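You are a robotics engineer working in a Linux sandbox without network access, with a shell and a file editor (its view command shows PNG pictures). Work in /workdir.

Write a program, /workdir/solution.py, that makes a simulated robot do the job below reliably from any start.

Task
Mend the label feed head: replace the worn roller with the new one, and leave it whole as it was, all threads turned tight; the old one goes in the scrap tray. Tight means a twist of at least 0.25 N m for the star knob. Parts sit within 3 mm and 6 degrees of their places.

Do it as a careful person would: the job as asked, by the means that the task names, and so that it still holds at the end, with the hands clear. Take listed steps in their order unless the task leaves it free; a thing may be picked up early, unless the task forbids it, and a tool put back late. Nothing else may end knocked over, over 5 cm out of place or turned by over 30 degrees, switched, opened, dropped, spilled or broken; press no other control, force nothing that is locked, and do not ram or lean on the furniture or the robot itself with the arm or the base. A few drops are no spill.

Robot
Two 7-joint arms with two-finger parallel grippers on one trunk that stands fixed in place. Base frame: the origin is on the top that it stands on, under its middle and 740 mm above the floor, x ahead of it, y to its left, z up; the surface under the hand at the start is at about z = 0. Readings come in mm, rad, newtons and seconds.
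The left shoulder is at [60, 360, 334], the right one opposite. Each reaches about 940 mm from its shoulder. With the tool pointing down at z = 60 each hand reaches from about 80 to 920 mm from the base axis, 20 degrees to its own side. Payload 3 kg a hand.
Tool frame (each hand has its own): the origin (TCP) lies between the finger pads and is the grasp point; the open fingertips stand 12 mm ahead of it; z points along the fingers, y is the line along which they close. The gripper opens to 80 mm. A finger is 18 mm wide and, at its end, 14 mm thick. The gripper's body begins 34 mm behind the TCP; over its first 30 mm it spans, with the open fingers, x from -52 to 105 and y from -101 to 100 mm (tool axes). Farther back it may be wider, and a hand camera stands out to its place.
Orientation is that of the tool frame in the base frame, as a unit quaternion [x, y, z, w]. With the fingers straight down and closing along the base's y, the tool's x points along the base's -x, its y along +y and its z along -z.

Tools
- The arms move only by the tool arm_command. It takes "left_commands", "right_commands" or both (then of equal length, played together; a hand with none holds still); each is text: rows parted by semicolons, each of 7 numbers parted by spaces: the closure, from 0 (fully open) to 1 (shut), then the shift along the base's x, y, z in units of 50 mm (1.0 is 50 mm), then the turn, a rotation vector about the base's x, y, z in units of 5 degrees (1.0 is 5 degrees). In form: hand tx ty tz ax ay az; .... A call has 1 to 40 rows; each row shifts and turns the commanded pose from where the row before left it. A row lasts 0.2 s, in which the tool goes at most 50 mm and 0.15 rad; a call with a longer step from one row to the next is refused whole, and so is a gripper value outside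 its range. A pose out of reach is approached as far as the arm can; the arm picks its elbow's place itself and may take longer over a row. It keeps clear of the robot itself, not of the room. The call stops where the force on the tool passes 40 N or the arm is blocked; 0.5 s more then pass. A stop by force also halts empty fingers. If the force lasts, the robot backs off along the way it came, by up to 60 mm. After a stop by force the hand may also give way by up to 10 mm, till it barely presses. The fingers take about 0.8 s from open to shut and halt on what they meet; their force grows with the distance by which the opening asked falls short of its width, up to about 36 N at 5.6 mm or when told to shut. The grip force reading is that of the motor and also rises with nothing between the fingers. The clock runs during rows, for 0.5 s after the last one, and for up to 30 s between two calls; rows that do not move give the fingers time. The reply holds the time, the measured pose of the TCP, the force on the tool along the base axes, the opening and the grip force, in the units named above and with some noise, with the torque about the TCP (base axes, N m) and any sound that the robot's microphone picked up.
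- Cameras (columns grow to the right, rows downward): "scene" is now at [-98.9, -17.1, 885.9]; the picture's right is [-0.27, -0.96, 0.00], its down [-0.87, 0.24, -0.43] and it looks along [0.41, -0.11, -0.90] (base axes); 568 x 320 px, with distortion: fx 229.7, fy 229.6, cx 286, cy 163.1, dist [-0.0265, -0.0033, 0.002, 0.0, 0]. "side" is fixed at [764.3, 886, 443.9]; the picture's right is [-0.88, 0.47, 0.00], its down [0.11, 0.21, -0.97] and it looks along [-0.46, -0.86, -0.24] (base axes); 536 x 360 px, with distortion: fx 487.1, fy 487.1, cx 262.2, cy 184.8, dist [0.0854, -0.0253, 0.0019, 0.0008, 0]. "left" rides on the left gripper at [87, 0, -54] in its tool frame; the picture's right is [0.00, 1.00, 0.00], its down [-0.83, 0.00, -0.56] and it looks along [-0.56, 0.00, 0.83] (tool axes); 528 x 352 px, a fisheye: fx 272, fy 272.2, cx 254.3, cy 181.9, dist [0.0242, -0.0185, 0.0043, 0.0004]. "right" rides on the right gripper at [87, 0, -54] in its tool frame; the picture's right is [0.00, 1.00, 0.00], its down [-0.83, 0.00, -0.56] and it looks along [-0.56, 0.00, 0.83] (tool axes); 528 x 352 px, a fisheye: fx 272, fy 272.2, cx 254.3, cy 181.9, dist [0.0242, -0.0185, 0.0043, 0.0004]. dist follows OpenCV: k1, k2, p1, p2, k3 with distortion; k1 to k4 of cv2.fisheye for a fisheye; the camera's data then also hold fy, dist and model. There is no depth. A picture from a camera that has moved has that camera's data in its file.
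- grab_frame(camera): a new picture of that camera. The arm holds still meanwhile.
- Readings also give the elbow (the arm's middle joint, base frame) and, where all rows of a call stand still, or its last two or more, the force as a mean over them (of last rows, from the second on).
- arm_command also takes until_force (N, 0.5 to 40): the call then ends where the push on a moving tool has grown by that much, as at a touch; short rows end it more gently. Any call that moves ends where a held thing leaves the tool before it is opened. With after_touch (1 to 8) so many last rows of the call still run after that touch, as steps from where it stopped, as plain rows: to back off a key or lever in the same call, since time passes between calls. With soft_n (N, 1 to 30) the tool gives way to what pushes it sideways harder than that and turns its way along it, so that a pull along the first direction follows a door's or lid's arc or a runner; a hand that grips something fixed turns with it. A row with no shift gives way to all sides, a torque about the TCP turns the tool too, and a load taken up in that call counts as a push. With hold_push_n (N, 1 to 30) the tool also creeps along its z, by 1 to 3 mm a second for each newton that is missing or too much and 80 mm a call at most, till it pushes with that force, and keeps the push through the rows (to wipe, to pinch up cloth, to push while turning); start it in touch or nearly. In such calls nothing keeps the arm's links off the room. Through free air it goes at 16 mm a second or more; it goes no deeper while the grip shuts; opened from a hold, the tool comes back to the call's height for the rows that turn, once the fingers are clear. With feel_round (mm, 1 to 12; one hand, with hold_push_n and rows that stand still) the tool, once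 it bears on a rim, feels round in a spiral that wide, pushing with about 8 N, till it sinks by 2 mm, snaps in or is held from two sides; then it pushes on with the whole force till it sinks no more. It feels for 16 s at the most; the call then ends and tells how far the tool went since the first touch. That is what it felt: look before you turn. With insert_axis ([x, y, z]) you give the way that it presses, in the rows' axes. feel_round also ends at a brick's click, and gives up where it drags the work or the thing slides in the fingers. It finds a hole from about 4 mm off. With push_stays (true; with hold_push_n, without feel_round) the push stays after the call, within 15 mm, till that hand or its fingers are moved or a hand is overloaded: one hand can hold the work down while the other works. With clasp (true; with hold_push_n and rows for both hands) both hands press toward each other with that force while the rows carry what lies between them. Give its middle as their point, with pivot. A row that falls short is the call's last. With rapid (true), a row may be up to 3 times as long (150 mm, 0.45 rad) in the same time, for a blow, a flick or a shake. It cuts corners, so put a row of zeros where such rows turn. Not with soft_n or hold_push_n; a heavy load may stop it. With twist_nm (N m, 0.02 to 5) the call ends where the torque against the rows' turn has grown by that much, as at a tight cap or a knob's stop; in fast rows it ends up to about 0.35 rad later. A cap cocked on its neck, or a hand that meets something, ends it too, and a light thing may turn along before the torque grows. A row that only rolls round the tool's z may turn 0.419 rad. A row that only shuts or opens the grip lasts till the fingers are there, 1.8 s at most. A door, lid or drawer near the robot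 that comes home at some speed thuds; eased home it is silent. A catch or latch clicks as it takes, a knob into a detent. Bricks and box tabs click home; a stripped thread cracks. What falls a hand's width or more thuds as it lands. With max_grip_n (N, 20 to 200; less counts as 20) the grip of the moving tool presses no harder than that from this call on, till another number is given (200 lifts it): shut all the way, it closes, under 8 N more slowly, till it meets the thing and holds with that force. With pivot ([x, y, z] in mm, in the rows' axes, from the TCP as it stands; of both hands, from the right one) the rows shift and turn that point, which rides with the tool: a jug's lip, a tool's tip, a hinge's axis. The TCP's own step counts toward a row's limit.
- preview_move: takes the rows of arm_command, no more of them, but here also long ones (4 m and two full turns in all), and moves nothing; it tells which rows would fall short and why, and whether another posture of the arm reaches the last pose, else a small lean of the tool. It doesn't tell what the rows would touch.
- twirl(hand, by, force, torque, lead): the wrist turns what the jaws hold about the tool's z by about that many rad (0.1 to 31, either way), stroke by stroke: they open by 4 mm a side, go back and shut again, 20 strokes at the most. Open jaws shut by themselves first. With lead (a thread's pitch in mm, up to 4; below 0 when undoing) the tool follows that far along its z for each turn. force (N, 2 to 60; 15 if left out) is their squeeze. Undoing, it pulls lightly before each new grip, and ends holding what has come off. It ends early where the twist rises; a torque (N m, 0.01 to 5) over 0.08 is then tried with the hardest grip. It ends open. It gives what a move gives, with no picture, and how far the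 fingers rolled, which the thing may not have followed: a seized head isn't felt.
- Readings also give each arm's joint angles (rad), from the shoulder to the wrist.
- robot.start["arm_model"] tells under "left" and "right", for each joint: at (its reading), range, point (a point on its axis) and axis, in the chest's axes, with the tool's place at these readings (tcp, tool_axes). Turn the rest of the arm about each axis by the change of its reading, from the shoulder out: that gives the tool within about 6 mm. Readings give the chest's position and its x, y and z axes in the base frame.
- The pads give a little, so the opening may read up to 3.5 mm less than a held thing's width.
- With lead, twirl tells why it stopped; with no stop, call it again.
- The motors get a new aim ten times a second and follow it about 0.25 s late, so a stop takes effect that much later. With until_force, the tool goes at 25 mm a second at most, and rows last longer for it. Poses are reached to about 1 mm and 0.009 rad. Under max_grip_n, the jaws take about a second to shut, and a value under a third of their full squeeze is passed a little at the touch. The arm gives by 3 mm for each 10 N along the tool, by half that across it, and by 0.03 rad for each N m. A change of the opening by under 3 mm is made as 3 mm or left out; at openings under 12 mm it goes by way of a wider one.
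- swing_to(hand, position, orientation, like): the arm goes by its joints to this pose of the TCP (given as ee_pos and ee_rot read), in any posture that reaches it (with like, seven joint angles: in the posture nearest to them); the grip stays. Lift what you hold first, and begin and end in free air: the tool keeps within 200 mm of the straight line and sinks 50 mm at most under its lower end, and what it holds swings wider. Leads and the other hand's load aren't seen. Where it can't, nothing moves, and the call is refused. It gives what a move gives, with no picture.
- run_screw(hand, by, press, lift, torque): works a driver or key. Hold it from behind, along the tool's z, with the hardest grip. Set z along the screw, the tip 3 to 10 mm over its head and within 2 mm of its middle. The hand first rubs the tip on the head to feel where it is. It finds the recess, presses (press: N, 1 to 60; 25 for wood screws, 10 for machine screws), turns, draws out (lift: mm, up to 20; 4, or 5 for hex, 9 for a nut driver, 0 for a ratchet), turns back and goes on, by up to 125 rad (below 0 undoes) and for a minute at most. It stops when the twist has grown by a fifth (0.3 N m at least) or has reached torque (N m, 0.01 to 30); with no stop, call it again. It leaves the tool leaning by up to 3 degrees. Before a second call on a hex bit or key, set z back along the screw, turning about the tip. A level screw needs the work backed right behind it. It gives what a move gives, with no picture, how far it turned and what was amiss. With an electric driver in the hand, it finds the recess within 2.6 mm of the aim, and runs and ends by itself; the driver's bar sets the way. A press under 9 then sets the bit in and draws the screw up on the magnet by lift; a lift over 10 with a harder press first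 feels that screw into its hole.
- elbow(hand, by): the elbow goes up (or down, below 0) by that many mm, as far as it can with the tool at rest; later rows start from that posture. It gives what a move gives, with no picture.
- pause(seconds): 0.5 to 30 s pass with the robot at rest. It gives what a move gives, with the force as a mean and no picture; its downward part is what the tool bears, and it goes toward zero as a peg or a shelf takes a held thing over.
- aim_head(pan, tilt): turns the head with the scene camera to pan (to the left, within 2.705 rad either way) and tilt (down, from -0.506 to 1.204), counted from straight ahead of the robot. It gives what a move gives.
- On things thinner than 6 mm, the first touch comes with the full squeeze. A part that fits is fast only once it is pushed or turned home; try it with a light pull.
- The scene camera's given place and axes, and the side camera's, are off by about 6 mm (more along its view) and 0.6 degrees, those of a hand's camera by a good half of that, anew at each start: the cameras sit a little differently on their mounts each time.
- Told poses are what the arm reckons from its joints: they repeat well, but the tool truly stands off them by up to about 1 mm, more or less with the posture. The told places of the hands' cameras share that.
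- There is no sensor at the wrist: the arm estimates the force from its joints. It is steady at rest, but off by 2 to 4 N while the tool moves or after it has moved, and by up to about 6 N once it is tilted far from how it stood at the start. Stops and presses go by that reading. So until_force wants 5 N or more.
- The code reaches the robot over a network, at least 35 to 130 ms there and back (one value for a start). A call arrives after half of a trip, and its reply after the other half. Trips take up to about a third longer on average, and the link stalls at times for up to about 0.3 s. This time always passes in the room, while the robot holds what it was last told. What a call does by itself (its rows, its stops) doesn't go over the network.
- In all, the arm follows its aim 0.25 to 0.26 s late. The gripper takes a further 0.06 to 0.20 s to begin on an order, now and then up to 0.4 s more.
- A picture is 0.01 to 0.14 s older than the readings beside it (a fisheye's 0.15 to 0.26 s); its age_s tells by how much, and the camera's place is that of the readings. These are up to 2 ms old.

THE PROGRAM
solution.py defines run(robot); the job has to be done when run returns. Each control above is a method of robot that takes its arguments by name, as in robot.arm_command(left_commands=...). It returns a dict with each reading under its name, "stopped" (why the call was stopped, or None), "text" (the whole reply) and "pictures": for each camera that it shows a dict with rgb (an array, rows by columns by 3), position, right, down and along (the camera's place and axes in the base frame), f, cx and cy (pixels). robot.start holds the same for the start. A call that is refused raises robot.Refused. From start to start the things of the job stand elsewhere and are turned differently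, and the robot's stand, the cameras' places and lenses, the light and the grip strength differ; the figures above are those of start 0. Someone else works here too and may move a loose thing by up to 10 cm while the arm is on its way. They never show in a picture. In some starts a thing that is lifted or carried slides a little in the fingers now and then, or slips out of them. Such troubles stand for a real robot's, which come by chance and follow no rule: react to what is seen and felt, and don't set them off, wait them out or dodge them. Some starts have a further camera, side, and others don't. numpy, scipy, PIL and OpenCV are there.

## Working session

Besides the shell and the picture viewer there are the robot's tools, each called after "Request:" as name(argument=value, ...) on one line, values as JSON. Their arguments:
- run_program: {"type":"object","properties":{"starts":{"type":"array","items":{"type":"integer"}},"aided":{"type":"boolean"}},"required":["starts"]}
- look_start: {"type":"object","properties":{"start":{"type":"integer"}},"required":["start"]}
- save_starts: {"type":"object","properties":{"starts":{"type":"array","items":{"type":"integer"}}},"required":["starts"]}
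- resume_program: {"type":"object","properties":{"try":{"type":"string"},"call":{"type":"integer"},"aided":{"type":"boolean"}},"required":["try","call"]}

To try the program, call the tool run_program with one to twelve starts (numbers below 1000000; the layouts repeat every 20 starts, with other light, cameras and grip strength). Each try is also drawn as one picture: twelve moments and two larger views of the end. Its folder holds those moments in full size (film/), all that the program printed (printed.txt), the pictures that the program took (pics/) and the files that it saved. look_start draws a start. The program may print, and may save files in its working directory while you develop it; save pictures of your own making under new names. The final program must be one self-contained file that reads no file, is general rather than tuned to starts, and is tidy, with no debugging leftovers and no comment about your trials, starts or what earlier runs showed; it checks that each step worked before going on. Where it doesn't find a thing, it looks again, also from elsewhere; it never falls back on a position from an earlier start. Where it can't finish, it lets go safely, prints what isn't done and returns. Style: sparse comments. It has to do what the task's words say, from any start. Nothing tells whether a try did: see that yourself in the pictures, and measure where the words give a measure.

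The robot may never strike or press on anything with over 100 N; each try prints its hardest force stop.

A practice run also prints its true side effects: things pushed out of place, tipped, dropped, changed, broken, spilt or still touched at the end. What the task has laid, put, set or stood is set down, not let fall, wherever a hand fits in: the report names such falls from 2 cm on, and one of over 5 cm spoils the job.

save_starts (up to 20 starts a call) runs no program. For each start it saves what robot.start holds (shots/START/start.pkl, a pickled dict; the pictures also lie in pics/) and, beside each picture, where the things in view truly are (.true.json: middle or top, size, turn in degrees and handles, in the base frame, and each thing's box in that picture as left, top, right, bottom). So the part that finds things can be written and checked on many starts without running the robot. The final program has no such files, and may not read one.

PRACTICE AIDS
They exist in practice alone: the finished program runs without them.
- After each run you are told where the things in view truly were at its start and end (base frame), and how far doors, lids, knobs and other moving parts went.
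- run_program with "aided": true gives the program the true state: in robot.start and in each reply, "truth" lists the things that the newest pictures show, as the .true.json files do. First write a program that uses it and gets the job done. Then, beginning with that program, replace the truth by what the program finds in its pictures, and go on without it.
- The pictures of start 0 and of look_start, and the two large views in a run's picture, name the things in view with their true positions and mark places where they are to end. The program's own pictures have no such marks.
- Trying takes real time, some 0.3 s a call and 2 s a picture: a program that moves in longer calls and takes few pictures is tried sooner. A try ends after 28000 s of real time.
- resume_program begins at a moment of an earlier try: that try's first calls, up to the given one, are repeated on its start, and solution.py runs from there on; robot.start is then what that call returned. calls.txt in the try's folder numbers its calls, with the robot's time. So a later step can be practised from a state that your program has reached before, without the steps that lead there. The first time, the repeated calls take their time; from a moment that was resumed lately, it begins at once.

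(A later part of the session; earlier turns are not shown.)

```bash
cd /workdir; for s in 22 30 33; do echo == $s; grep -n -B9 -A8 'slipped out' runs/013_start$s/log.txt | cut -c1-420; done
```

```text
== 22
241-    travel left  v029 -> [ 80.8 -98.1  84. ] yaw [-230.    0.    0.] twist -98
242-    sight left new roller v030 [  82.1 -100.     0. ] y0.0 l0.0 (was [ 80.8 -98.1   0. ] y0.0 l0.0) | true [83.0, -100.0, 28.0] y92.0 l0 err [-0.9  0.   0. ] q [0.96]
243-      t=403.1 arm_c l n=3  p=[81.9, -99.7, 73.8] w=64.8 F=[0.0, -1.0, 1.0] Mz=0.02 ['stops so far: 1, the hardest at 40 N']
244-      t=405.0 arm_c l n=7 {'until_force': 10} p=[82.3, -99.9, 50.2] w=64.8 F=[1.6, -0.6, 1.0] Mz=0.06 ['stops so far: 1, the hardest at 40 N']
245-      t=406.6 arm_c l n=3  p=[82.3, -99.8, 50.1] w=39.4 F=[1.2, -0.5, 1.3] Mz=-0.01 ['stops so far: 1, the hardest at 40 N']
246-      t=408.1 arm_c l n=5  p=[82.4, -99.7, 74.9] w=39.4 F=[0.8, 1.0, -1.0] Mz=0.04 ['stops so far: 1, the hardest at 40 N']
247-    measure_hold  v031 True hold [0.5 0.1 0.4] y-130.1 l0.1 at [ 82.  -99.3  25.3] y0.0 l0.1 | true [83.0, -100.0, 53.0] y92.0 l0 err [-1.   0.6  0.3] q [0.99]
248-      t=411.8 arm_c l n=22  p=[121.0, -126.8, 200.5] w=0.0 F=[0.0, 1.6, 0.2] Mz=-0.02 ['heard: thud', 'stops so far: 1, the hardest at 40 N', 'stopped in row 7 (left hand): the held thing left the tool; the commanded pose is now the measured one']
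249-      t=412.9 pause l n=1 {'seconds': 0.5} p=[121.3, -126.6, 200.4] w=0.0 F=[0.6, 1.7, -0.3] Mz=-0.03 ['stops so far: 1, the hardest at 40 N']
250:!! Trying again: the new roller slipped out of the fingers.
251-  > put_back new roller t=412.9
252-  > put_on new roller t=412.9
253-  > pick left new roller t=412.9
254-      t=414.4 arm_c l n=2  p=[121.3, -126.6, 200.3] w=65.5 F=[0.4, 1.7, -0.2] Mz=-0.03 ['stops so far: 1, the hardest at 40 N']
255-      t=418.1 arm_c l n=14  p=[120.8, -127.2, 234.9] w=65.5 F=[-0.1, 1.0, 0.0] Mz=0.04 ['stops so far: 1, the hardest at 40 N']
256-    travel left  v031 -> [ 120.9 -126.5  234.9] yaw [-132.4    0.2   -0.3] twist -4
257-    sight left new roller v032 None (was [ 121.1 -126.3  150.8] y27.6 l0.4) | true [297.0, 27.0, 20.0] y-113.0 l90 err [-176.  -153.4  158.8] q [0.03]
258-  > search left new roller t=418.1
== 30
406-      t=639.0 arm_c r n=2  p=[254.3, 178.0, 156.9] w=57.3 F=[-2.2, -0.3, 0.2] Mz=-0.15 
407-      t=644.7 arm_c r n=18  p=[560.2, -99.6, 50.3] w=57.3 F=[-0.1, 0.7, 1.1] Mz=-0.07 
408-    travel right  v040 -> [559.7 -99.9  50.6] yaw [90.2 -0.   0. ] twist 18
409-    sight right second star knob v041 [559.6 -99.8   0. ] y150.2 l0.0 (was [559.7 -99.9   0. ] y150.2 l0.0) | true [560.0, -101.0, 12.0] y150.0 l0 err [-0.4  1.2 -0.7] q [0.81, 0.81, 0.82]
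410-      t=646.3 arm_c r n=3  p=[559.1, -99.4, 41.0] w=57.3 F=[-0.8, -0.6, 1.3] Mz=-0.14 
411-      t=648.3 arm_c r n=7 {'until_force': 10} p=[559.9, -100.3, 19.2] w=57.3 F=[-1.2, -0.5, 0.2] Mz=-0.14 
412-      t=649.7 arm_c r n=3  p=[559.9, -100.3, 19.1] w=31.4 F=[-0.9, -0.5, 0.2] Mz=-0.13 
413-      t=651.1 arm_c r n=5  p=[559.8, -100.3, 43.9] w=0.0 F=[-1.4, -0.9, -0.3] Mz=-0.13 ['stopped in row 5 (right hand): the held thing left the tool; the commanded pose is now the measured one']
414-      t=652.2 pause l n=1 {'seconds': 0.5} p=[329.8, 639.4, 399.8] w=80.0 F=[-0.1, 0.3, -0.5] Mz=0.19 
415:!! Trying again: the second star knob slipped out of the fingers.
416-  > screw_on second star knob t=652.2
417-  > put_on second star knob t=652.2
418-  > pick right second star knob t=652.2
419-      t=653.8 arm_c r n=2  p=[559.8, -100.3, 43.8] w=57.3 F=[-1.3, -0.9, -0.3] Mz=-0.14 
420-      t=655.8 arm_c r n=6  p=[559.8, -99.6, 75.3] w=57.3 F=[-1.7, -0.5, 1.4] Mz=-0.17 
421-    travel right  v041 -> [559.5 -99.8  75.3] yaw [90.2 -0.   0. ] twist 18
422-    sight right second star knob v042 [560.3 -99.7   0. ] y-30.1 l0.0 (was [559.5 -99.8  24.7] y150.2 l0.0) | true [560.0, -101.0, 12.0] y150.0 l0 err [ 0.3  1.3 -0.7] q [0.04, 0.14, 0.11, 0.18, 0.85, 0.88]
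423-      t=657.4 arm_c r n=3  p=[559.7, -99.9, 40.8] w=57.3 F=[-1.1, 0.0, 0.6] Mz=-0.07 
== 33
115-      t=216.4 arm_c r n=12  p=[254.8, 22.1, 132.8] w=49.0 F=[-1.4, 0.2, -0.4] Mz=0.06 
116-      t=217.8 arm_c r n=3  p=[254.9, 22.0, 132.8] w=31.2 F=[-1.6, 0.5, -0.4] Mz=0.05 
117-      t=220.8 arm_c r n=12  p=[254.6, 21.9, 133.5] w=31.2 F=[-0.4, -0.4, -0.2] Mz=-0.01 
118-      t=222.3 arm_c r n=5  p=[254.6, 21.7, 136.7] w=31.2 F=[-0.4, -0.1, -1.4] Mz=-0.09 
119-      t=223.9 arm_c r n=5 {'until_force': 18} p=[254.5, 21.6, 151.1] w=31.2 F=[0.1, 0.4, -1.5] Mz=-0.12 
120-  > lay_aside right second star knob  t=223.9
121-    measure_hold  v011 True hold [ 0.4  0.2 -0.6] y59.9 l0.2 at [254.2  21.2 131. ] y-86.9 l0.2 | true [255.0, 22.0, 142.0] y-87.0 l0 err [-0.8 -0.8  0.3] q [0.74]
122-      t=230.9 arm_c r n=26  p=[381.1, -339.5, 253.1] w=0.0 F=[-0.9, 0.8, 1.0] Mz=-0.01 ['heard: thud', 'stopped in row 20 (right hand): the held thing left the tool; the commanded pose is now the measured one']
123-      t=231.9 pause l n=1 {'seconds': 0.5} p=[330.4, 639.9, 400.1] w=80.2 F=[-0.1, -1.6, 0.8] Mz=-0.1 
124:!! Trying again: the second star knob slipped out of the fingers.
125-  > take_off second star knob t=231.9
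126-  > pick right second star knob t=231.9
127-      t=233.5 arm_c r n=2  p=[381.1, -339.3, 253.1] w=57.8 F=[-1.0, 0.2, 0.8] Mz=-0.04 
128-      t=236.6 arm_c r n=12  p=[381.4, -339.5, 283.8] w=57.8 F=[-0.7, 0.3, -0.9] Mz=0.02 
129-    travel right  v011 -> [ 380.9 -339.   283.8] yaw [30.2  0.1  0.3] twist -19
130-    sight right second star knob v012 [ 367.5 -304.     0. ] y36.9 l0.0 (was [ 380.8 -338.9  233. ] y150.2 l0.3) | true [368.0, -303.0, 12.0] y158.0 l0 err [-0.5 -1.  -0.7] q [0.11, 0.11, 0.11, 0.97, 0.98, 0.95]
131-      t=240.4 arm_c r n=11  p=[367.2, -303.8, 50.6] w=57.8 F=[-0.4, 0.8, 1.4] Mz=-0.15 
132-    travel right  v012 -> [ 367.5 -304.    50.6] yaw [36.9 -0.  -0. ] twist -18
```

```bash
cd /workdir && for s in 27 22 39; do echo == $s; grep -n -B5 -A4 -E '40 N|passed|rose above' runs/013_start$s/log.txt | cut -c1-420; done; cat runs/013_start*/log.txt | grep -o "\[['\"].*" | sed 's/[0-9.-]\+/N/g' | cut -c1-170 | sort | uniq -c | sort -rn | head -40
```

```text
== 27
146-      t=261.9 arm_c r n=22  p=[380.4, -461.1, 42.4] w=31.7 F=[0.5, 1.3, -1.6] Mz=0.11 
147-    travel right  v014 -> [ 380.  -460.4   42.3] yaw [60.1  0.2  0.5] twist 32
148-  > set_down right bridge  t=261.9
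149-    measure_hold  v015 True hold [0.1 0.2 0.8] y179.9 l0.5 at [ 380.3 -461.    30.2] y-120.1 l0.3 | true [380.0, -461.0, 34.0] y-120.0 l0 err [0.3 0.  0.2] q [0.92]
150-      t=263.5 arm_c r n=4  p=[380.4, -459.8, 19.4] w=31.7 F=[-0.3, 0.7, -1.7] Mz=0.18 
151:      t=264.7 arm_c r n=5 {'until_force': 6} p=[380.2, -459.9, 12.9] w=31.7 F=[-0.3, 1.8, -0.4] Mz=0.23 ['stops so far: 1, the hardest at 40 N', 'stopped in row 4 (right hand): the force on the tool passed its limit at 40 N (the readings are from after the stop); the commanded pose is now the me']
152:      t=265.7 pause l n=1 {'seconds': 0.5} p=[329.4, 639.5, 399.8] w=80.0 F=[-0.2, 1.5, -0.1] Mz=-0.08 ['stops so far: 1, the hardest at 40 N']
153:      t=266.9 arm_c r n=2  p=[380.2, -459.9, 13.0] w=51.5 F=[-0.5, 1.7, 0.9] Mz=0.23 ['stops so far: 1, the hardest at 40 N']
154:      t=268.4 arm_c r n=4  p=[381.1, -459.6, 35.8] w=51.5 F=[0.8, -0.1, -1.7] Mz=0.07 ['stops so far: 1, the hardest at 40 N']
155-    sight right bridge v016 [ 380.3 -459.9    0.1] y-120.1 l0.0 (was [ 380. -460.    0.] y-120.0 l0.0) | true [380.0, -460.0, 4.0] y-120.0 l0 err [0.3 0.1 0.1] q [1.0, 0.06, 0.07, 0.73, 0.07, 0.07]
156-  > take_off collar t=268.4
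157-  > pull_off collar t=268.4
158:      t=270.0 arm_c r n=2  p=[381.1, -459.6, 35.8] w=35.5 F=[0.8, 0.0, -1.9] Mz=0.05 ['stops so far: 1, the hardest at 40 N']
159:      t=276.6 arm_c r n=20  p=[305.1, 33.6, 132.3] w=35.5 F=[1.5, 1.1, 0.0] Mz=0.24 ['stops so far: 1, the hardest at 40 N']
160-    travel right  v016 -> [305.1  33.6 133. ] yaw [100.   0.   0.] twist -3
161:      t=279.0 arm_c r n=9 {'until_force': 10} p=[304.8, 33.3, 99.3] w=35.5 F=[1.5, 0.6, 0.3] Mz=0.29 ['stops so far: 1, the hardest at 40 N']
162:      t=280.4 arm_c r n=3  p=[304.9, 33.3, 99.2] w=22.7 F=[0.2, 1.2, 0.5] Mz=0.25 ['stops so far: 1, the hardest at 40 N']
163:      t=282.9 arm_c r n=10 {'until_force': 18} p=[305.1, 33.0, 133.3] w=22.7 F=[0.8, 0.8, -1.1] Mz=0.17 ['stops so far: 1, the hardest at 40 N']
164-  > lay_aside right collar  t=282.9
165-    measure_hold  v017 True hold [ 0.8  0.  -0.3] y170.1 l0.5 at [304.9  33.7 119.5] y-90.0 l0.3 | true [305.0, 33.0, 125.0] y-90.0 l0 err [-0.1  0.7  0.5] q [0.96]
166:      t=289.7 arm_c r n=18  p=[321.3, 259.9, 43.7] w=22.7 F=[0.0, 1.3, 0.3] Mz=0.28 ['stops so far: 1, the hardest at 40 N']
167-    travel right  v017 -> [320.8 260.   43.8] yaw [179.8   0.5   0. ] twist 68
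168-  > set_down right collar  t=289.7
169-    measure_hold  v018 True hold [ 1.   0.  -0.3] y170.1 l0.7 at [320.2 259.8  29.9] y-10.1 l0.7 | true [320.0, 260.0, 36.0] y-10.0 l1 err [ 0.2 -0.2 -0.1] q [0.96]
170:      t=291.2 arm_c r n=4  p=[320.0, 260.1, 20.6] w=22.7 F=[0.1, 2.2, 0.1] Mz=0.07 ['stops so far: 1, the hardest at 40 N']
171:      t=292.7 arm_c r n=5 {'until_force': 6} p=[320.4, 260.3, 13.9] w=22.7 F=[0.1, 0.0, 0.4] Mz=0.15 ['stops so far: 1, the hardest at 40 N', "stopped in row 4 (right hand): the force on the tool changed by as much as was asked; the commanded pose now lies on the row's line, as far along as t"]
172:      t=293.8 pause l n=1 {'seconds': 0.5} p=[329.4, 639.4, 399.8] w=80.0 F=[0.0, 1.1, -0.6] Mz=0.03 ['stops so far: 1, the hardest at 40 N']
173:      t=295.1 arm_c r n=2  p=[320.5, 260.3, 13.8] w=41.6 F=[0.2, 0.2, 0.0] Mz=0.15 ['stops so far: 1, the hardest at 40 N']
174:      t=296.5 arm_c r n=4  p=[320.2, 260.4, 40.0] w=41.6 F=[1.2, 1.8, -1.0] Mz=-0.1 ['stops so far: 1, the hardest at 40 N']
175-    sight right collar v019 [319.6 260.4   0. ] y-10.0 l0.0 (was [320. 260.   0.] y-10.0 l0.0) | true [320.0, 260.0, 6.0] y-10.0 l0 err [-0.4  0.4  0. ] q [0.99]
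176-  > scrap  t=296.5
177-  > pull_off worn roller t=296.5
178:      t=297.9 arm_c r n=2  p=[320.2, 260.4, 39.9] w=53.8 F=[1.4, 1.7, -0.9] Mz=-0.09 ['stops so far: 1, the hardest at 40 N']
179:      t=302.2 arm_c r n=16  p=[305.5, 33.2, 132.8] w=53.8 F=[0.5, 0.8, 0.3] Mz=0.06 ['stops so far: 1, the hardest at 40 N']
180-    travel right  v019 -> [305.1  33.6 133. ] yaw [110.   0.   0.] twist 7
181:      t=305.4 arm_c r n=13 {'until_force': 10} p=[305.3, 33.0, 79.0] w=53.8 F=[0.1, 1.5, 0.1] Mz=0.1 ['stops so far: 1, the hardest at 40 N']
182:      t=306.6 arm_c r n=3  p=[305.2, 34.0, 78.9] w=53.8 F=[-0.9, 1.1, -0.8] Mz=0.16 ['stops so far: 1, the hardest at 40 N']
183:      t=308.2 arm_c r n=3  p=[305.1, 33.7, 78.9] w=39.0 F=[-0.5, 0.6, -0.8] Mz=0.13 ['stops so far: 1, the hardest at 40 N']
184:      t=313.6 arm_c r n=24 {'until_force': 18} p=[304.9, 34.4, 168.7] w=39.0 F=[0.5, 0.1, -0.6] Mz=-0.22 ['stops so far: 1, the hardest at 40 N']
185-    measure_hold  v020 True hold [-0.2  0.1  0.6] y160.0 l0.1 at [304.7  34.1 119.3] y-90.0 l0.2 | true [305.0, 34.0, 147.0] y-90.0 l0 err [-0.2  0.2  0.3] q [0.96]
186:      t=318.9 arm_c r n=17  p=[347.9, -237.5, 128.4] w=39.0 F=[1.1, 0.0, -1.8] Mz=0.11 ['stops so far: 1, the hardest at 40 N']
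187-    travel right  v020 -> [ 347.9 -236.8  128.4] yaw [26.6 -0.1  0.1] twist -42
188-    sight right scrap tray v021 [ 350.7 -219.6   -0. ] y90.0 l0.0 (was [ 348.8 -216.8    0. ] y86.6 l0.0) | true [350.0, -220.0, 19.0] y-90.0 l0 err [ 0.7  0.4 -0. ] q [0.64, 0.63, 0.44]
189-  > set_down right worn roller  t=318.9
190-    measure_hold  v022 True hold [0.1 0.1 0.4] y160.0 l0.1 at [ 347.9 -237.5   78.8] y-173.4 l0.1 | true [347.0, -238.0, 107.0] y-173.0 l0 err [ 0.9  0.6 -0.2] q [0.97]
191:      t=321.8 arm_c r n=7  p=[348.5, -237.0, 60.8] w=39.0 F=[0.9, 0.5, -2.6] Mz=0.06 ['stops so far: 1, the hardest at 40 N']
192:      t=323.2 arm_c r n=5 {'until_force': 6} p=[348.6, -236.1, 53.6] w=39.0 F=[0.4, 1.6, 0.2] Mz=-0.02 ['stops so far: 1, the hardest at 40 N', "stopped in row 4 (right hand): the force on the tool changed by as much as was asked; the commanded pose now lies on the row's line, as far along as t"]
193:      t=324.3 pause l n=1 {'seconds': 0.5} p=[329.5, 639.4, 399.8] w=80.0 F=[0.1, 1.6, 0.0] Mz=0.0 ['stops so far: 1, the hardest at 40 N']
194:      t=325.5 arm_c r n=2  p=[348.5, -237.0, 53.7] w=59.2 F=[0.9, 2.0, -0.2] Mz=-0.01 ['stops so far: 1, the hardest at 40 N']
195:      t=327.9 arm_c r n=4  p=[348.0, -236.6, 87.9] w=59.2 F=[1.0, 1.6, -3.1] Mz=-0.09 ['stops so far: 1, the hardest at 40 N']
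196-  > put_back new roller t=327.9
197-  > put_on new roller t=327.9
198-  > pick right new roller t=327.9
199:      t=329.1 arm_c r n=2  p=[348.0, -236.6, 87.9] w=65.0 F=[1.2, 1.5, -2.8] Mz=-0.1 ['stops so far: 1, the hardest at 40 N']
200:      t=336.8 arm_c r n=22  p=[212.4, 267.8, 83.9] w=65.0 F=[1.1, 1.2, 0.0] Mz=0.08 ['stops so far: 1, the hardest at 40 N']
201-    travel right  v022 -> [212.  268.5  84. ] yaw [140.   0.   0.] twist 19
202-    sight right new roller v023 [212.8 274.1  -0. ] y-0.0 l0.0 (was [212.  268.5   0. ] y0.0 l0.0) | true [213.0, 274.0, 28.0] y16.0 l0 err [-0.2  0.1 -0. ] q [1.0]
203:      t=338.1 arm_c r n=3  p=[212.9, 274.0, 74.4] w=65.0 F=[0.5, 0.1, -0.5] Mz=0.1 ['stops so far: 1, the hardest at 40 N']
204:      t=340.1 arm_c r n=7 {'until_force': 10} p=[212.3, 274.8, 49.9] w=65.0 F=[0.4, -0.4, -0.7] Mz=-0.01 ['stops so far: 1, the hardest at 40 N']
205:      t=341.3 arm_c r n=3  p=[213.2, 273.7, 50.1] w=65.0 F=[-0.1, 1.4, -0.2] Mz=0.07 ['stops so far: 1, the hardest at 40 N']
206:      t=343.1 arm_c r n=3  p=[213.3, 273.7, 50.1] w=39.7 F=[0.4, 1.1, -0.5] Mz=0.07 ['stops so far: 1, the hardest at 40 N']
207:      t=344.6 arm_c r n=5  p=[213.3, 273.9, 74.9] w=39.7 F=[-0.3, 1.5, -2.0] Mz=0.02 ['stops so far: 1, the hardest at 40 N']
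208-    measure_hold  v024 True hold [0.6 0.1 0.2] y-140.0 l0.2 at [212.9 274.3  25.1] y-0.0 l0.2 | true [213.0, 274.0, 53.0] y16.0 l0 err [-0.2  0.2  0.1] q [0.98]
209:      t=349.5 arm_c r n=14  p=[305.1, 32.9, 168.4] w=39.7 F=[0.4, -0.4, -0.5] Mz=0.07 ['stops so far: 1, the hardest at 40 N']
210-    travel right  v024 -> [305.4  33.1 168.8] yaw [110.    0.2  -0.1] twist 7
211-    measure_hold  v025 True hold [0.5 0.2 0.4] y-140.0 l0.1 at [304.8  33.2 118.8] y-30.3 l0.1 | true [305.0, 33.0, 147.0] y-14.0 l0 err [-0.2  0.3 -0.2] q [0.95]
212:      t=350.9 arm_c r n=3  p=[305.0, 32.9, 159.0] w=39.7 F=[0.7, 2.1, -0.8] Mz=0.15 ['stops so far: 1, the hardest at 40 N']
213:      t=352.1 arm_c r n=3  p=[305.8, 33.3, 158.5] w=39.7 F=[-0.3, 1.0, -1.5] Mz=0.14 ['stops so far: 1, the hardest at 40 N']
214:      t=353.2 arm_c r n=3  p=[305.8, 33.4, 158.3] w=39.7 F=[-0.1, 1.1, -1.4] Mz=0.24 ['stops so far: 1, the hardest at 40 N']
215:      t=354.4 arm_c r n=3  p=[304.8, 33.3, 158.9] w=39.7 F=[-0.6, 0.5, -2.9] Mz=0.22 ['stops so far: 1, the hardest at 40 N']
216:      t=359.4 arm_c r n=22 {'until_force': 8} p=[305.4, 33.4, 78.9] w=39.7 F=[0.0, 1.2, -0.4] Mz=0.18 ['stops so far: 2, the hardest at 40 N', 'stopped in row 22 (right hand): the force on the tool passed its limit at 40 N (the readings are from after the stop); the commanded pose is now the m']
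217:      t=360.5 pause l n=1 {'seconds': 0.5} p=[329.4, 639.4, 399.8] w=80.0 F=[-0.3, 1.4, 0.0] Mz=0.07 ['stops so far: 2, the hardest at 40 N']
218:      t=361.7 arm_c r n=2  p=[305.4, 33.3, 78.8] w=53.8 F=[0.0, 1.4, -1.0] Mz=0.17 ['stops so far: 2, the hardest at 40 N']
219:      t=363.5 arm_c r n=6  p=[305.1, 33.1, 132.9] w=53.8 F=[0.5, 1.3, -0.1] Mz=-0.09 ['stops so far: 2, the hardest at 40 N']
220-  > put_back collar t=363.5
221-  > put_on collar t=363.5
222-  > pick right collar t=363.5
223:      t=364.6 arm_c r n=2  p=[305.1, 33.1, 132.8] w=47.7 F=[0.5, 1.3, 0.0] Mz=-0.11 ['stops so far: 2, the hardest at 40 N']
224:      t=370.5 arm_c r n=24  p=[320.7, 260.2, 40.6] w=47.7 F=[0.3, 2.0, -1.0] Mz=0.06 ['stops so far: 2, the hardest at 40 N']
225-    travel right  v025 -> [319.6 260.4  40. ] yaw [250.  -0.  -0.] twist 138
226-    sight right collar v026 [320.  260.1  -0. ] y-10.0 l0.0 (was [319.6 260.4   0. ] y-10.0 l0.0) | true [320.0, 260.0, 6.0] y-10.0 l0 err [-0.   0.1 -0. ] q [0.99]
227:      t=371.8 arm_c r n=3  p=[320.0, 260.1, 30.2] w=47.7 F=[-0.5, 1.4, -0.8] Mz=0.17 ['stops so far: 2, the hardest at 40 N']
228:      t=373.6 arm_c r n=6 {'until_force': 10} p=[319.8, 259.9, 13.4] w=47.7 F=[0.1, 2.0, -0.1] Mz=0.37 ['stops so far: 2, the hardest at 40 N']
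229:      t=375.2 arm_c r n=3  p=[319.8, 259.8, 13.3] w=22.7 F=[0.4, 1.9, 0.0] Mz=0.35 ['stops so far: 2, the hardest at 40 N']
230:      t=376.7 arm_c r n=5  p=[319.7, 259.8, 38.2] w=22.7 F=[1.1, 1.1, -1.0] Mz=0.13 ['stops so far: 2, the hardest at 40 N']
231-    measure_hold  v027 True hold [-0.4  0.1  0.7] y100.1 l0.7 at [320.  260.3  25.4] y-10.0 l0.6 | true [320.0, 260.0, 31.0] y-10.0 l0 err [0.  0.2 0.4] q [0.94]
232:      t=383.8 arm_c r n=27  p=[306.3, 33.6, 131.8] w=22.7 F=[0.2, 0.6, -1.9] Mz=-0.03 ['stops so far: 2, the hardest at 40 N']
233-    travel right  v027 -> [305.1  34.1 131.8] yaw [99.9  0.7  0.2] twist -3
234-    measure_hold  v028 True hold [-0.2  0.1  0.5] y100.1 l0.3 at [306.3  33.5 118.8] y-159.6 l0.5 | true [306.0, 33.0, 125.0] y-160.0 l1 err [ 0.3  0.4 -0.2] q [0.94]
235:      t=385.2 arm_c r n=3  p=[305.0, 34.6, 122.1] w=22.7 F=[-0.3, 0.2, -1.6] Mz=0.33 ['stops so far: 2, the hardest at 40 N']
236:      t=386.4 arm_c r n=3  p=[304.7, 33.8, 122.1] w=22.7 F=[-0.1, 1.5, 0.5] Mz=0.24 ['stops so far: 2, the hardest at 40 N']
237:      t=387.6 arm_c r n=3  p=[304.6, 33.7, 122.0] w=22.7 F=[-0.1, 0.8, -0.3] Mz=0.21 ['stops so far: 2, the hardest at 40 N']
238:      t=388.8 arm_c r n=3  p=[305.9, 33.7, 121.8] w=22.7 F=[-0.1, 1.0, -0.6] Mz=0.11 ['stops so far: 2, the hardest at 40 N']
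239:      t=391.0 arm_c r n=8 {'until_force': 8} p=[305.5, 34.5, 98.2] w=22.7 F=[-0.1, 1.3, 0.1] Mz=0.2 ['stops so far: 2, the hardest at 40 N', "stopped in row 8 (right hand): the force on the tool changed by as much as was asked; the commanded pose now lies on the row's line, as far along as t"]
240:      t=392.1 pause l n=1 {'seconds': 0.5} p=[329.5, 639.4, 399.8] w=80.0 F=[-0.1, 0.4, 0.0] Mz=0.1 ['stops so far: 2, the hardest at 40 N']
241:      t=393.2 arm_c r n=2  p=[305.5, 34.5, 98.2] w=35.8 F=[0.3, 1.2, -0.3] Mz=0.22 ['stops so far: 2, the hardest at 40 N']
242:      t=394.8 arm_c r n=5  p=[305.2, 34.1, 132.7] w=35.8 F=[0.9, 1.2, -0.8] Mz=0.11 ['stops so far: 2, the hardest at 40 N']
243-  > put_back bridge t=394.8
244-  > put_on bridge t=394.8
245-  > pick right bridge t=394.8
246:      t=396.2 arm_c r n=2  p=[305.2, 34.1, 132.6] w=57.6 F=[0.9, 1.3, -0.9] Mz=0.13 ['stops so far: 2, the hardest at 40 N']
247:      t=402.4 arm_c r n=20  p=[381.3, -460.3, 36.2] w=57.6 F=[0.7, 2.0, -1.5] Mz=-0.02 ['stops so far: 2, the hardest at 40 N']
248-    travel right  v028 -> [ 380.3 -459.9   36.1] yaw [59.9 -0.   0. ] twist 32
249-    sight right bridge v029 None (was [ 380.3 -459.9    0.1] y-120.1 l0.0) | true [414.0, -516.0, 4.0] y-120.0 l0 err [-33.7  56.1   0.1] q (0.0, 0.38, 12)
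250-  > search right bridge t=402.4
251:      t=408.7 arm_c r n=23  p=[381.2, -460.0, 199.8] w=57.6 F=[0.3, 0.5, -0.7] Mz=0.24 ['stops so far: 2, the hardest at 40 N']
252-    travel right  v029 -> [ 381.3 -460.3  200. ] yaw [-52.3   0.    0. ] twist -80
253-    sight right bridge v030 [ 413.6 -515.7   -0. ] y-119.9 l0.0 (was [ 380.3 -459.9    0.1] y-120.1 l0.0) | true [414.0, -516.0, 4.0] y-120.0 l0 err [-0.4  0.3 -0. ] q (0.0, 0.97, 18)
254:      t=415.3 arm_c r n=23  p=[413.3, -515.8, 35.9] w=57.6 F=[-0.2, 1.7, -0.1] Mz=0.04 ['stops so far: 2, the hardest at 40 N']
255-    travel right  v030 -> [ 413.6 -515.7   36. ] yaw [60.1  0.   0. ] twist 39
256-    sight right bridge v031 [ 414.4 -515.3    0. ] y-120.1 l0.0 (was [ 413.6 -515.7   -0. ] y-119.9 l0.0) | true [414.0, -516.0, 4.0] y-120.0 l0 err [0.4 0.7 0. ] q [1.0, 0.06, 0.07, 0.75, 0.07, 0.05]
257:      t=417.0 arm_c r n=3  p=[414.2, -515.9, 25.9] w=57.6 F=[0.0, -0.3, 0.0] Mz=0.05 ['stops so far: 2, the hardest at 40 N']
258:      t=418.6 arm_c r n=5 {'until_force': 10} p=[414.5, -515.2, 13.5] w=57.6 F=[0.9, 0.1, -0.7] Mz=0.19 ['stops so far: 2, the hardest at 40 N']
259:      t=420.2 arm_c r n=3  p=[414.5, -515.3, 13.5] w=31.7 F=[2.0, 1.6, 0.3] Mz=0.25 ['stops so far: 2, the hardest at 40 N']
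260:      t=421.8 arm_c r n=5  p=[414.3, -515.1, 37.7] w=31.7 F=[0.9, 0.8, -2.4] Mz=0.07 ['stops so far: 2, the hardest at 40 N']
261-    measure_hold  v032 True hold [-0.1  0.1 -0.2] y179.7 l0.2 at [ 414.1 -515.1   24.5] y-120.0 l0.1 | true [414.0, -515.0, 28.0] y-120.0 l0 err [ 0.1 -0.1  0.5] q [0.98]
262:      t=428.7 arm_c r n=22  p=[304.8, 50.1, 144.1] w=31.7 F=[0.7, -0.1, -2.0] Mz=0.11 ['stops so far: 2, the hardest at 40 N']
263-    travel right  v032 -> [305.2  50.2 144.2] yaw [90.2  0.1  0.1] twist -14
264-    measure_hold  v033 True hold [-0.   0.2 -0.3] y179.7 l0.2 at [304.7  50.1 130.8] y-90.2 l0.4 | true [305.0, 50.0, 135.0] y-90.0 l0 err [-0.3  0.1 -0.2] q [0.91]
265:      t=430.2 arm_c r n=3  p=[306.0, 50.4, 134.8] w=31.7 F=[0.2, 1.0, -2.4] Mz=0.3 ['stops so far: 2, the hardest at 40 N']
< truncated lines 122-678 >
..., 0.0, 1.2] Mz=-0.04 ['stops so far: 1, the hardest at 40 N']
524:      t=866.7 arm_c l n=27  p=[295.0, 27.1, 84.9] w=65.5 F=[-0.1, 2.2, 0.9] Mz=0.06 ['stops so far: 1, the hardest at 40 N']
525-    travel left  v103 -> [295.   27.4  84. ] yaw [-60.   0.   0.] twist 40
526-    sight left new roller v104 None (was [295.   27.4   0. ] y0.0 l0.0) | true [297.0, 27.0, 20.0] y-113.0 l90 err [-2.   0.4  8. ] q [0.1, 0.08]
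527-  > search left new roller t=866.7
528:      t=871.9 arm_c l n=22  p=[295.1, 27.5, 199.7] w=65.5 F=[0.9, -1.4, 1.3] Mz=-0.03 ['stops so far: 1, the hardest at 40 N']
529-    travel left  v104 -> [295.   27.1 200. ] yaw [-179.8    0.     0. ] twist -80
530-    sight left new roller v105 None (was [295.   27.4   0. ] y0.0 l0.0) | true [297.0, 27.0, 20.0] y-113.0 l90 err [-2.   0.4  8. ] q [0.21, 0.22]
531:      t=878.0 arm_c l n=26  p=[295.4, 27.6, 200.1] w=65.5 F=[0.2, 0.7, 1.5] Mz=-0.01 ['stops so far: 1, the hardest at 40 N']
532-    travel left  v105 -> [295.1  27.5 200. ] yaw [-19.7   0.    0. ] twist 80
533-    sight left new roller v106 None (was [295.   27.4   0. ] y0.0 l0.0) | true [297.0, 27.0, 20.0] y-113.0 l90 err [-2.   0.4  8. ] q [0.26, 0.24]
534-  > spot new roller t=878.0
535:      t=884.1 arm_c l n=24  p=[330.2, 639.8, 399.5] w=65.5 F=[0.7, 0.6, 0.3] Mz=0.01 ['stops so far: 1, the hardest at 40 N']
536-    travel left  v106 -> [330. 640. 400.] yaw [0. 0. 0.] twist -1
537:      t=885.2 aim_h l n=1 {'pan': 0.0, 'tilt': 1.1} p=[330.2, 639.7, 399.5] w=65.5 F=[0.7, 0.5, 0.4] Mz=0.0 ['stops so far: 1, the hardest at 40 N']
538:      t=892.5 arm_c l n=27  p=[294.9, 27.1, 84.7] w=65.5 F=[-1.3, -0.2, -0.2] Mz=-0.01 ['stops so far: 1, the hardest at 40 N']
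539-    travel left  v107 -> [295.4  27.2  84. ] yaw [-60.   0.   0.] twist 40
540-    sight left new roller v108 None (was [295.4  27.2   0. ] y0.0 l0.0) | true [297.0, 27.0, 20.0] y-113.0 l90 err [-1.6  0.2  8. ] q [0.08, 0.07]
541-  > search left new roller t=892.5
542:      t=897.7 arm_c l n=22  p=[294.9, 27.5, 200.1] w=65.5 F=[-0.9, 0.7, 0.0] Mz=0.02 ['stops so far: 1, the hardest at 40 N']
543-    travel left  v108 -> [294.9  27.1 200. ] yaw [-179.8    0.     0. ] twist -80
544-    sight left new roller v109 None (was [295.4  27.2   0. ] y0.0 l0.0) | true [297.0, 27.0, 20.0] y-113.0 l90 err [-1.6  0.2  8. ] q [0.23, 0.22]
545:      t=903.9 arm_c l n=26  p=[295.0, 27.5, 199.6] w=65.5 F=[0.7, 0.3, 1.3] Mz=0.07 ['stops so far: 1, the hardest at 40 N']
546-    travel left  v109 -> [294.9  27.5 200. ] yaw [-19.8   0.    0. ] twist 80
547-    sight left new roller v110 None (was [295.4  27.2   0. ] y0.0 l0.0) | true [297.0, 27.0, 20.0] y-113.0 l90 err [-1.6  0.2  8. ] q [0.25, 0.25]
548-  > spot new roller t=903.9
549:      t=910.0 arm_c l n=24  p=[329.7, 640.2, 400.4] w=65.5 F=[-0.5, 1.8, 1.4] Mz=-0.03 ['stops so far: 1, the hardest at 40 N']
550-    travel left  v110 -> [330. 640. 400.] yaw [0. 0. 0.] twist -1
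551:      t=911.0 aim_h l n=1 {'pan': 0.0, 'tilt': 1.1} p=[329.8, 640.0, 400.4] w=65.5 F=[-0.6, 1.9, 1.3] Mz=-0.04 ['stops so far: 1, the hardest at 40 N']
552-!! Trying again: the new roller could not be picked up.
553-  > put_back new roller t=911.0
554-  > put_on new roller t=911.0
555-  > pick left new roller t=911.0
556:      t=912.0 arm_c l n=2  p=[329.8, 640.0, 400.4] w=65.5 F=[-0.6, 2.0, 1.4] Mz=-0.04 ['stops so far: 1, the hardest at 40 N']
557:      t=918.6 arm_c l n=27  p=[295.5, 26.8, 83.6] w=65.5 F=[-0.9, 0.8, -0.4] Mz=0.05 ['stops so far: 1, the hardest at 40 N']
558-    travel left  v111 -> [295.3  27.4  84. ] yaw [-60.   0.   0.] twist 40
559-    sight left new roller v112 None (was [295.3  27.4   0. ] y0.0 l0.0) | true [297.0, 27.0, 20.0] y-113.0 l90 err [-1.7  0.4  8. ] q [0.11, 0.06]
560-  > search left new roller t=918.6
561:      t=923.9 arm_c l n=22  p=[296.0, 27.0, 199.6] w=65.5 F=[0.3, 1.6, 0.5] Mz=0.01 ['stops so far: 1, the hardest at 40 N']
562-    travel left  v112 -> [295.5  26.8 200. ] yaw [-179.7    0.     0. ] twist -80
563-    sight left new roller v113 None (was [295.3  27.4   0. ] y0.0 l0.0) | true [297.0, 27.0, 20.0] y-113.0 l90 err [-1.7  0.4  8. ] q [0.2, 0.2]
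564:      t=929.5 arm_c l n=24  p=[295.8, 26.8, 200.1] w=65.5 F=[0.5, 1.5, 0.5] Mz=0.03 ['stops so far: 1, the hardest at 40 N']
565-    travel left  v113 -> [296.  27. 200.] yaw [-19.7   0.    0. ] twist 80
566-    sight left new roller v114 None (was [295.3  27.4   0. ] y0.0 l0.0) | true [297.0, 27.0, 20.0] y-113.0 l90 err [-1.7  0.4  8. ] q [0.23, 0.22]
567-  > spot new roller t=929.5
568:      t=935.7 arm_c l n=24  p=[329.6, 640.3, 399.9] w=65.5 F=[-0.1, -0.2, 0.6] Mz=-0.06 ['stops so far: 1, the hardest at 40 N']
569-    travel left  v114 -> [330. 640. 400.] yaw [0. 0. 0.] twist -1
570:      t=936.8 aim_h l n=1 {'pan': 0.0, 'tilt': 1.1} p=[329.6, 640.2, 399.9] w=65.5 F=[-0.1, -0.2, 0.6] Mz=-0.06 ['stops so far: 1, the hardest at 40 N']
571:      t=943.4 arm_c l n=27  p=[294.7, 27.1, 84.3] w=65.5 F=[-0.7, 0.0, 0.4] Mz=-0.06 ['stops so far: 1, the hardest at 40 N']
572-    travel left  v115 -> [295.1  27.2  84. ] yaw [-60.   0.   0.] twist 40
573-    sight left new roller v116 None (was [295.1  27.2   0. ] y0.0 l0.0) | true [297.0, 27.0, 20.0] y-113.0 l90 err [-1.9  0.2  8. ] q [0.11, 0.06]
574-  > search left new roller t=943.4
575:      t=948.8 arm_c l n=22  p=[295.5, 27.2, 200.2] w=65.5 F=[0.5, 1.3, 0.1] Mz=-0.13 ['stops so far: 1, the hardest at 40 N']
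576-    travel left  v116 -> [294.7  27.1 200. ] yaw [-179.8    0.     0. ] twist -80
577-    sight left new roller v117 None (was [295.1  27.2   0. ] y0.0 l0.0) | true [297.0, 27.0, 20.0] y-113.0 l90 err [-1.9  0.2  8. ] q [0.21, 0.2]
578:      t=954.5 arm_c l n=24  p=[295.3, 27.2, 199.9] w=65.5 F=[-0.4, -0.6, 2.4] Mz=-0.08 ['stops so far: 1, the hardest at 40 N']
579-    travel left  v117 -> [295.5  27.2 200. ] yaw [-19.7   0.    0. ] twist 80
580-    sight left new roller v118 None (was [295.1  27.2   0. ] y0.0 l0.0) | true [297.0, 27.0, 20.0] y-113.0 l90 err [-1.9  0.2  8. ] q [0.25, 0.25]
581-  > spot new roller t=954.5
582:      t=960.5 arm_c l n=24  p=[330.4, 640.1, 399.8] w=65.5 F=[1.7, 2.1, 0.1] Mz=-0.06 ['stops so far: 1, the hardest at 40 N']
583-    travel left  v118 -> [330. 640. 400.] yaw [0. 0. 0.] twist -1
584:      t=961.5 aim_h l n=1 {'pan': 0.0, 'tilt': 1.1} p=[330.4, 640.1, 399.8] w=65.5 F=[1.6, 2.2, 0.2] Mz=-0.06 ['stops so far: 1, the hardest at 40 N']
585:      t=968.4 arm_c l n=27  p=[295.0, 27.5, 84.3] w=65.5 F=[-0.2, -0.2, 2.5] Mz=0.05 ['stops so far: 1, the hardest at 40 N']
586-    travel left  v119 -> [295.  27.  84.] yaw [-60.   0.   0.] twist 40
587-    sight left new roller v120 None (was [295.  27.   0.] y0.0 l0.0) | true [297.0, 27.0, 20.0] y-113.0 l90 err [-2.  0.  8.] q [0.1, 0.06]
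588-  > search left new roller t=968.4
589:      t=973.7 arm_c l n=22  p=[295.5, 27.1, 199.7] w=65.5 F=[1.5, 0.4, -0.3] Mz=0.05 ['stops so far: 1, the hardest at 40 N']
590-    travel left  v120 -> [295.   27.5 200. ] yaw [-179.7    0.     0. ] twist -80
591-    sight left new roller v121 None (was [295.  27.   0.] y0.0 l0.0) | true [297.0, 27.0, 20.0] y-113.0 l90 err [-2.  0.  8.] q [0.23, 0.22]
592:      t=979.4 arm_c l n=24  p=[295.3, 27.3, 200.0] w=65.5 F=[0.7, 1.7, 1.0] Mz=-0.08 ['stops so far: 1, the hardest at 40 N']
593-    travel left  v121 -> [295.5  27.1 200. ] yaw [-19.7   0.    0. ] twist 80
594-    sight left new roller v122 None (was [295.  27.   0.] y0.0 l0.0) | true [297.0, 27.0, 20.0] y-113.0 l90 err [-2.  0.  8.] q [0.25, 0.23]
595-  > spot new roller t=979.4
596:      t=985.7 arm_c l n=24  p=[330.0, 640.3, 399.7] w=65.5 F=[0.8, -0.1, 0.4] Mz=-0.07 ['stops so far: 1, the hardest at 40 N']
597-    travel left  v122 -> [330. 640. 400.] yaw [0. 0. 0.] twist -1
598:      t=986.7 aim_h l n=1 {'pan': 0.0, 'tilt': 1.1} p=[330.1, 640.2, 399.7] w=65.5 F=[0.8, 0.0, 0.3] Mz=-0.06 ['stops so far: 1, the hardest at 40 N']
599:      t=993.4 arm_c l n=27  p=[294.8, 26.6, 84.0] w=65.5 F=[1.0, 2.2, 2.4] Mz=-0.05 ['stops so far: 1, the hardest at 40 N']
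600-    travel left  v123 -> [295.  27.  84.] yaw [-60.   0.   0.] twist 40
601-    sight left new roller v124 None (was [295.  27.   0.] y0.0 l0.0) | true [297.0, 27.0, 20.0] y-113.0 l90 err [-2.  0.  8.] q [0.09, 0.09]
602-  > search left new roller t=993.4
603:      t=998.7 arm_c l n=22  p=[295.3, 26.6, 200.1] w=65.5 F=[1.7, 0.1, -0.2] Mz=-0.03 ['stops so far: 1, the hardest at 40 N']
604-    travel left  v124 -> [294.8  26.6 200. ] yaw [-179.8    0.     0. ] twist -80
605-    sight left new roller v125 None (was [295.  27.   0.] y0.0 l0.0) | true [297.0, 27.0, 20.0] y-113.0 l90 err [-2.  0.  8.] q [0.23, 0.23]
606:      t=1004.5 arm_c l n=24  p=[295.2, 26.1, 200.1] w=65.5 F=[-0.3, 0.7, 1.4] Mz=0.0 ['stops so far: 1, the hardest at 40 N']
607-    travel left  v125 -> [295.3  26.6 200. ] yaw [-19.8   0.    0. ] twist 80
608-    sight left new roller v126 None (was [295.  27.   0.] y0.0 l0.0) | true [297.0, 27.0, 20.0] y-113.0 l90 err [-2.  0.  8.] q [0.22, 0.24]
609-  > spot new roller t=1004.5
610:      t=1010.5 arm_c l n=24  p=[330.0, 640.1, 399.7] w=65.5 F=[2.0, 0.9, 0.8] Mz=-0.02 ['stops so far: 1, the hardest at 40 N']
611-    travel left  v126 -> [330. 640. 400.] yaw [0. 0. 0.] twist -1
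612:      t=1011.5 aim_h l n=1 {'pan': 0.0, 'tilt': 1.1} p=[330.1, 640.0, 399.7] w=65.5 F=[2.1, 0.8, 0.7] Mz=-0.02 ['stops so far: 1, the hardest at 40 N']
613:      t=1018.4 arm_c l n=27  p=[295.0, 27.0, 84.5] w=65.5 F=[0.6, -1.4, 0.6] Mz=0.06 ['stops so far: 1, the hardest at 40 N']
614-    travel left  v127 -> [295.2  27.4  84. ] yaw [-60.   0.   0.] twist 40
615-    sight left new roller v128 None (was [295.2  27.4   0. ] y0.0 l0.0) | true [297.0, 27.0, 20.0] y-113.0 l90 err [-1.8  0.4  8. ] q [0.08, 0.05]
616-  > search left new roller t=1018.4
617:      t=1023.6 arm_c l n=22  p=[295.0, 27.3, 199.4] w=65.5 F=[0.9, 1.7, 2.1] Mz=0.04 ['stops so far: 1, the hardest at 40 N']
618-    travel left  v128 -> [295.  27. 200.] yaw [-179.8    0.     0. ] twist -80
619-    sight left new roller v129 None (was [295.2  27.4   0. ] y0.0 l0.0) | true [297.0, 27.0, 20.0] y-113.0 l90 err [-1.8  0.4  8. ] q [0.21, 0.21]
620:      t=1029.3 arm_c l n=24  p=[295.5, 27.1, 200.0] w=65.5 F=[1.8, 0.7, 0.4] Mz=-0.13 ['stops so far: 1, the hardest at 40 N']
621-    travel left  v129 -> [295.   27.3 200. ] yaw [-19.8   0.    0. ] twist 80
622-    sight left new roller v130 None (was [295.2  27.4   0. ] y0.0 l0.0) | true [297.0, 27.0, 20.0] y-113.0 l90 err [-1.8  0.4  8. ] q [0.2, 0.22]
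623-  > spot new roller t=1029.3
624:      t=1035.3 arm_c l n=24  p=[328.6, 640.0, 400.5] w=65.5 F=[1.9, 1.6, 2.2] Mz=-0.02 ['stops so far: 1, the hardest at 40 N']
625-    travel left  v130 -> [330. 640. 400.] yaw [0. 0. 0.] twist -1
626:      t=1036.3 aim_h l n=1 {'pan': 0.0, 'tilt': 1.1} p=[328.7, 639.8, 400.5] w=65.5 F=[1.9, 1.6, 2.2] Mz=-0.02 ['stops so far: 1, the hardest at 40 N']
627-!! Trying again: the new roller could not be picked up.
628-!! Stopped, as it went wrong too often. Not done: put on the new roller; put on the collar; put on the bridge; tighten the first star knob; tighten the second star knob; check the head.
629-  > withdraw  t=1036.3
630-!! robot time 1036.3 real 1364 pictures 131
== 39
191-    travel right  v020 -> [ 294.6 -178.7  129.3] yaw [84.1  0.2  0. ] twist 1
192-    sight right scrap tray v021 [ 300.  -169.    -0.1] y90.0 l0.0 (was [ 294.6 -178.     0. ] y94.0 l0.0) | true [300.0, -170.0, 19.0] y-90.0 l0 err [-0.   1.  -0.1] q [0.88, 0.85, 0.88]
193-  > set_down right worn roller  t=327.5
194-    measure_hold  v022 True hold [ 0.9  0.  -0.4] y159.9 l0.2 at [ 294.6 -177.3   78.7] y-115.7 l0.4 | true [295.0, -178.0, 106.0] y-116.0 l0 err [-0.2  0.6  0.7] q [0.95]
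195-      t=330.0 arm_c r n=7  p=[294.7, -178.8, 61.3] w=39.1 F=[0.5, 0.3, -3.1] Mz=-0.01 
196:      t=331.3 arm_c r n=5 {'until_force': 6} p=[294.8, -178.4, 54.6] w=39.1 F=[1.8, 0.7, 0.3] Mz=0.05 ['stops so far: 1, the hardest at 48 N', 'stopped in row 4 (right hand): the force on the tool passed its limit at 48 N (the readings are from after the stop); the commanded pose is now the me']
197-      t=332.4 pause l n=1 {'seconds': 0.5} p=[330.0, 640.2, 400.1] w=79.9 F=[0.5, 0.6, -0.6] Mz=0.15 ['stops so far: 1, the hardest at 48 N']
198-      t=334.5 arm_c r n=2  p=[296.0, -178.1, 54.7] w=59.0 F=[1.7, 0.6, -1.8] Mz=0.01 ['stops so far: 1, the hardest at 48 N']
199-      t=336.1 arm_c r n=4  p=[294.8, -178.3, 87.3] w=59.0 F=[1.6, -1.4, -2.7] Mz=-0.13 ['stops so far: 1, the hardest at 48 N']
200-  > put_back new roller t=336.1
    546 ['stops so far: N, the hardest at N N']
     62 ["stopped in row N (right hand): the force on the tool changed by as much as was asked; the commanded pose now lies on the row's line, as far along as t"]
     26 ["stopped in row N (left hand): the force on the tool changed by as much as was asked; the commanded pose now lies on the row's line, as far along as th"]
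     14 ['fingers rolled: N', 'strokes: N', 'stopped: the twist at the wrist rose to the torque asked for']
     13 ['stopped in row N (right hand): the torque grew by the amount asked; the commanded pose is now the measured one']
     12 ['stops so far: N, the hardest at N N', "stopped in row N (right hand): the force on the tool changed by as much as was asked; the commanded pose now lies on the row's li
      8 ['stops so far: N, the hardest at N N', 'stopped in row N (right hand): the torque grew by the amount asked; the commanded pose is now the measured one']
      4 ['stops so far: N, the hardest at N N', 'fingers rolled: N', 'strokes: N', 'stopped: the twist at the wrist rose to the torque asked for']
      4 ['stopped in row N (left hand): the torque grew by the amount asked; the commanded pose is now the measured one']
      3 ['stops so far: N, the hardest at N N', 'stopped in row N (right hand): the force on the tool passed its limit at N N (the readings are from after the stop); the commande
      3 ['stops so far: N, the hardest at N N', "stopped in row N (left hand): the force on the tool changed by as much as was asked; the commanded pose now lies on the row's lin
      3 ["stopped in row N (right hand): the force on the tool changed by as much as was asked; the commanded pose now lies on the row's line, as far along as "]
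      1 ['stops so far: N, the hardest at N N', 'stopped in row N (left hand): the force on the tool passed its limit at N N (the readings are from after the stop); the commanded
      1 ['stopped in row N (right hand): the held thing left the tool; the commanded pose is now the measured one']
      1 ['heard: thud', 'stops so far: N, the hardest at N N', 'stopped in row N (left hand): the held thing left the tool; the commanded pose is now the measured one']
      1 ['heard: thud', 'stopped in row N (right hand): the held thing left the tool; the commanded pose is now the measured one']
```

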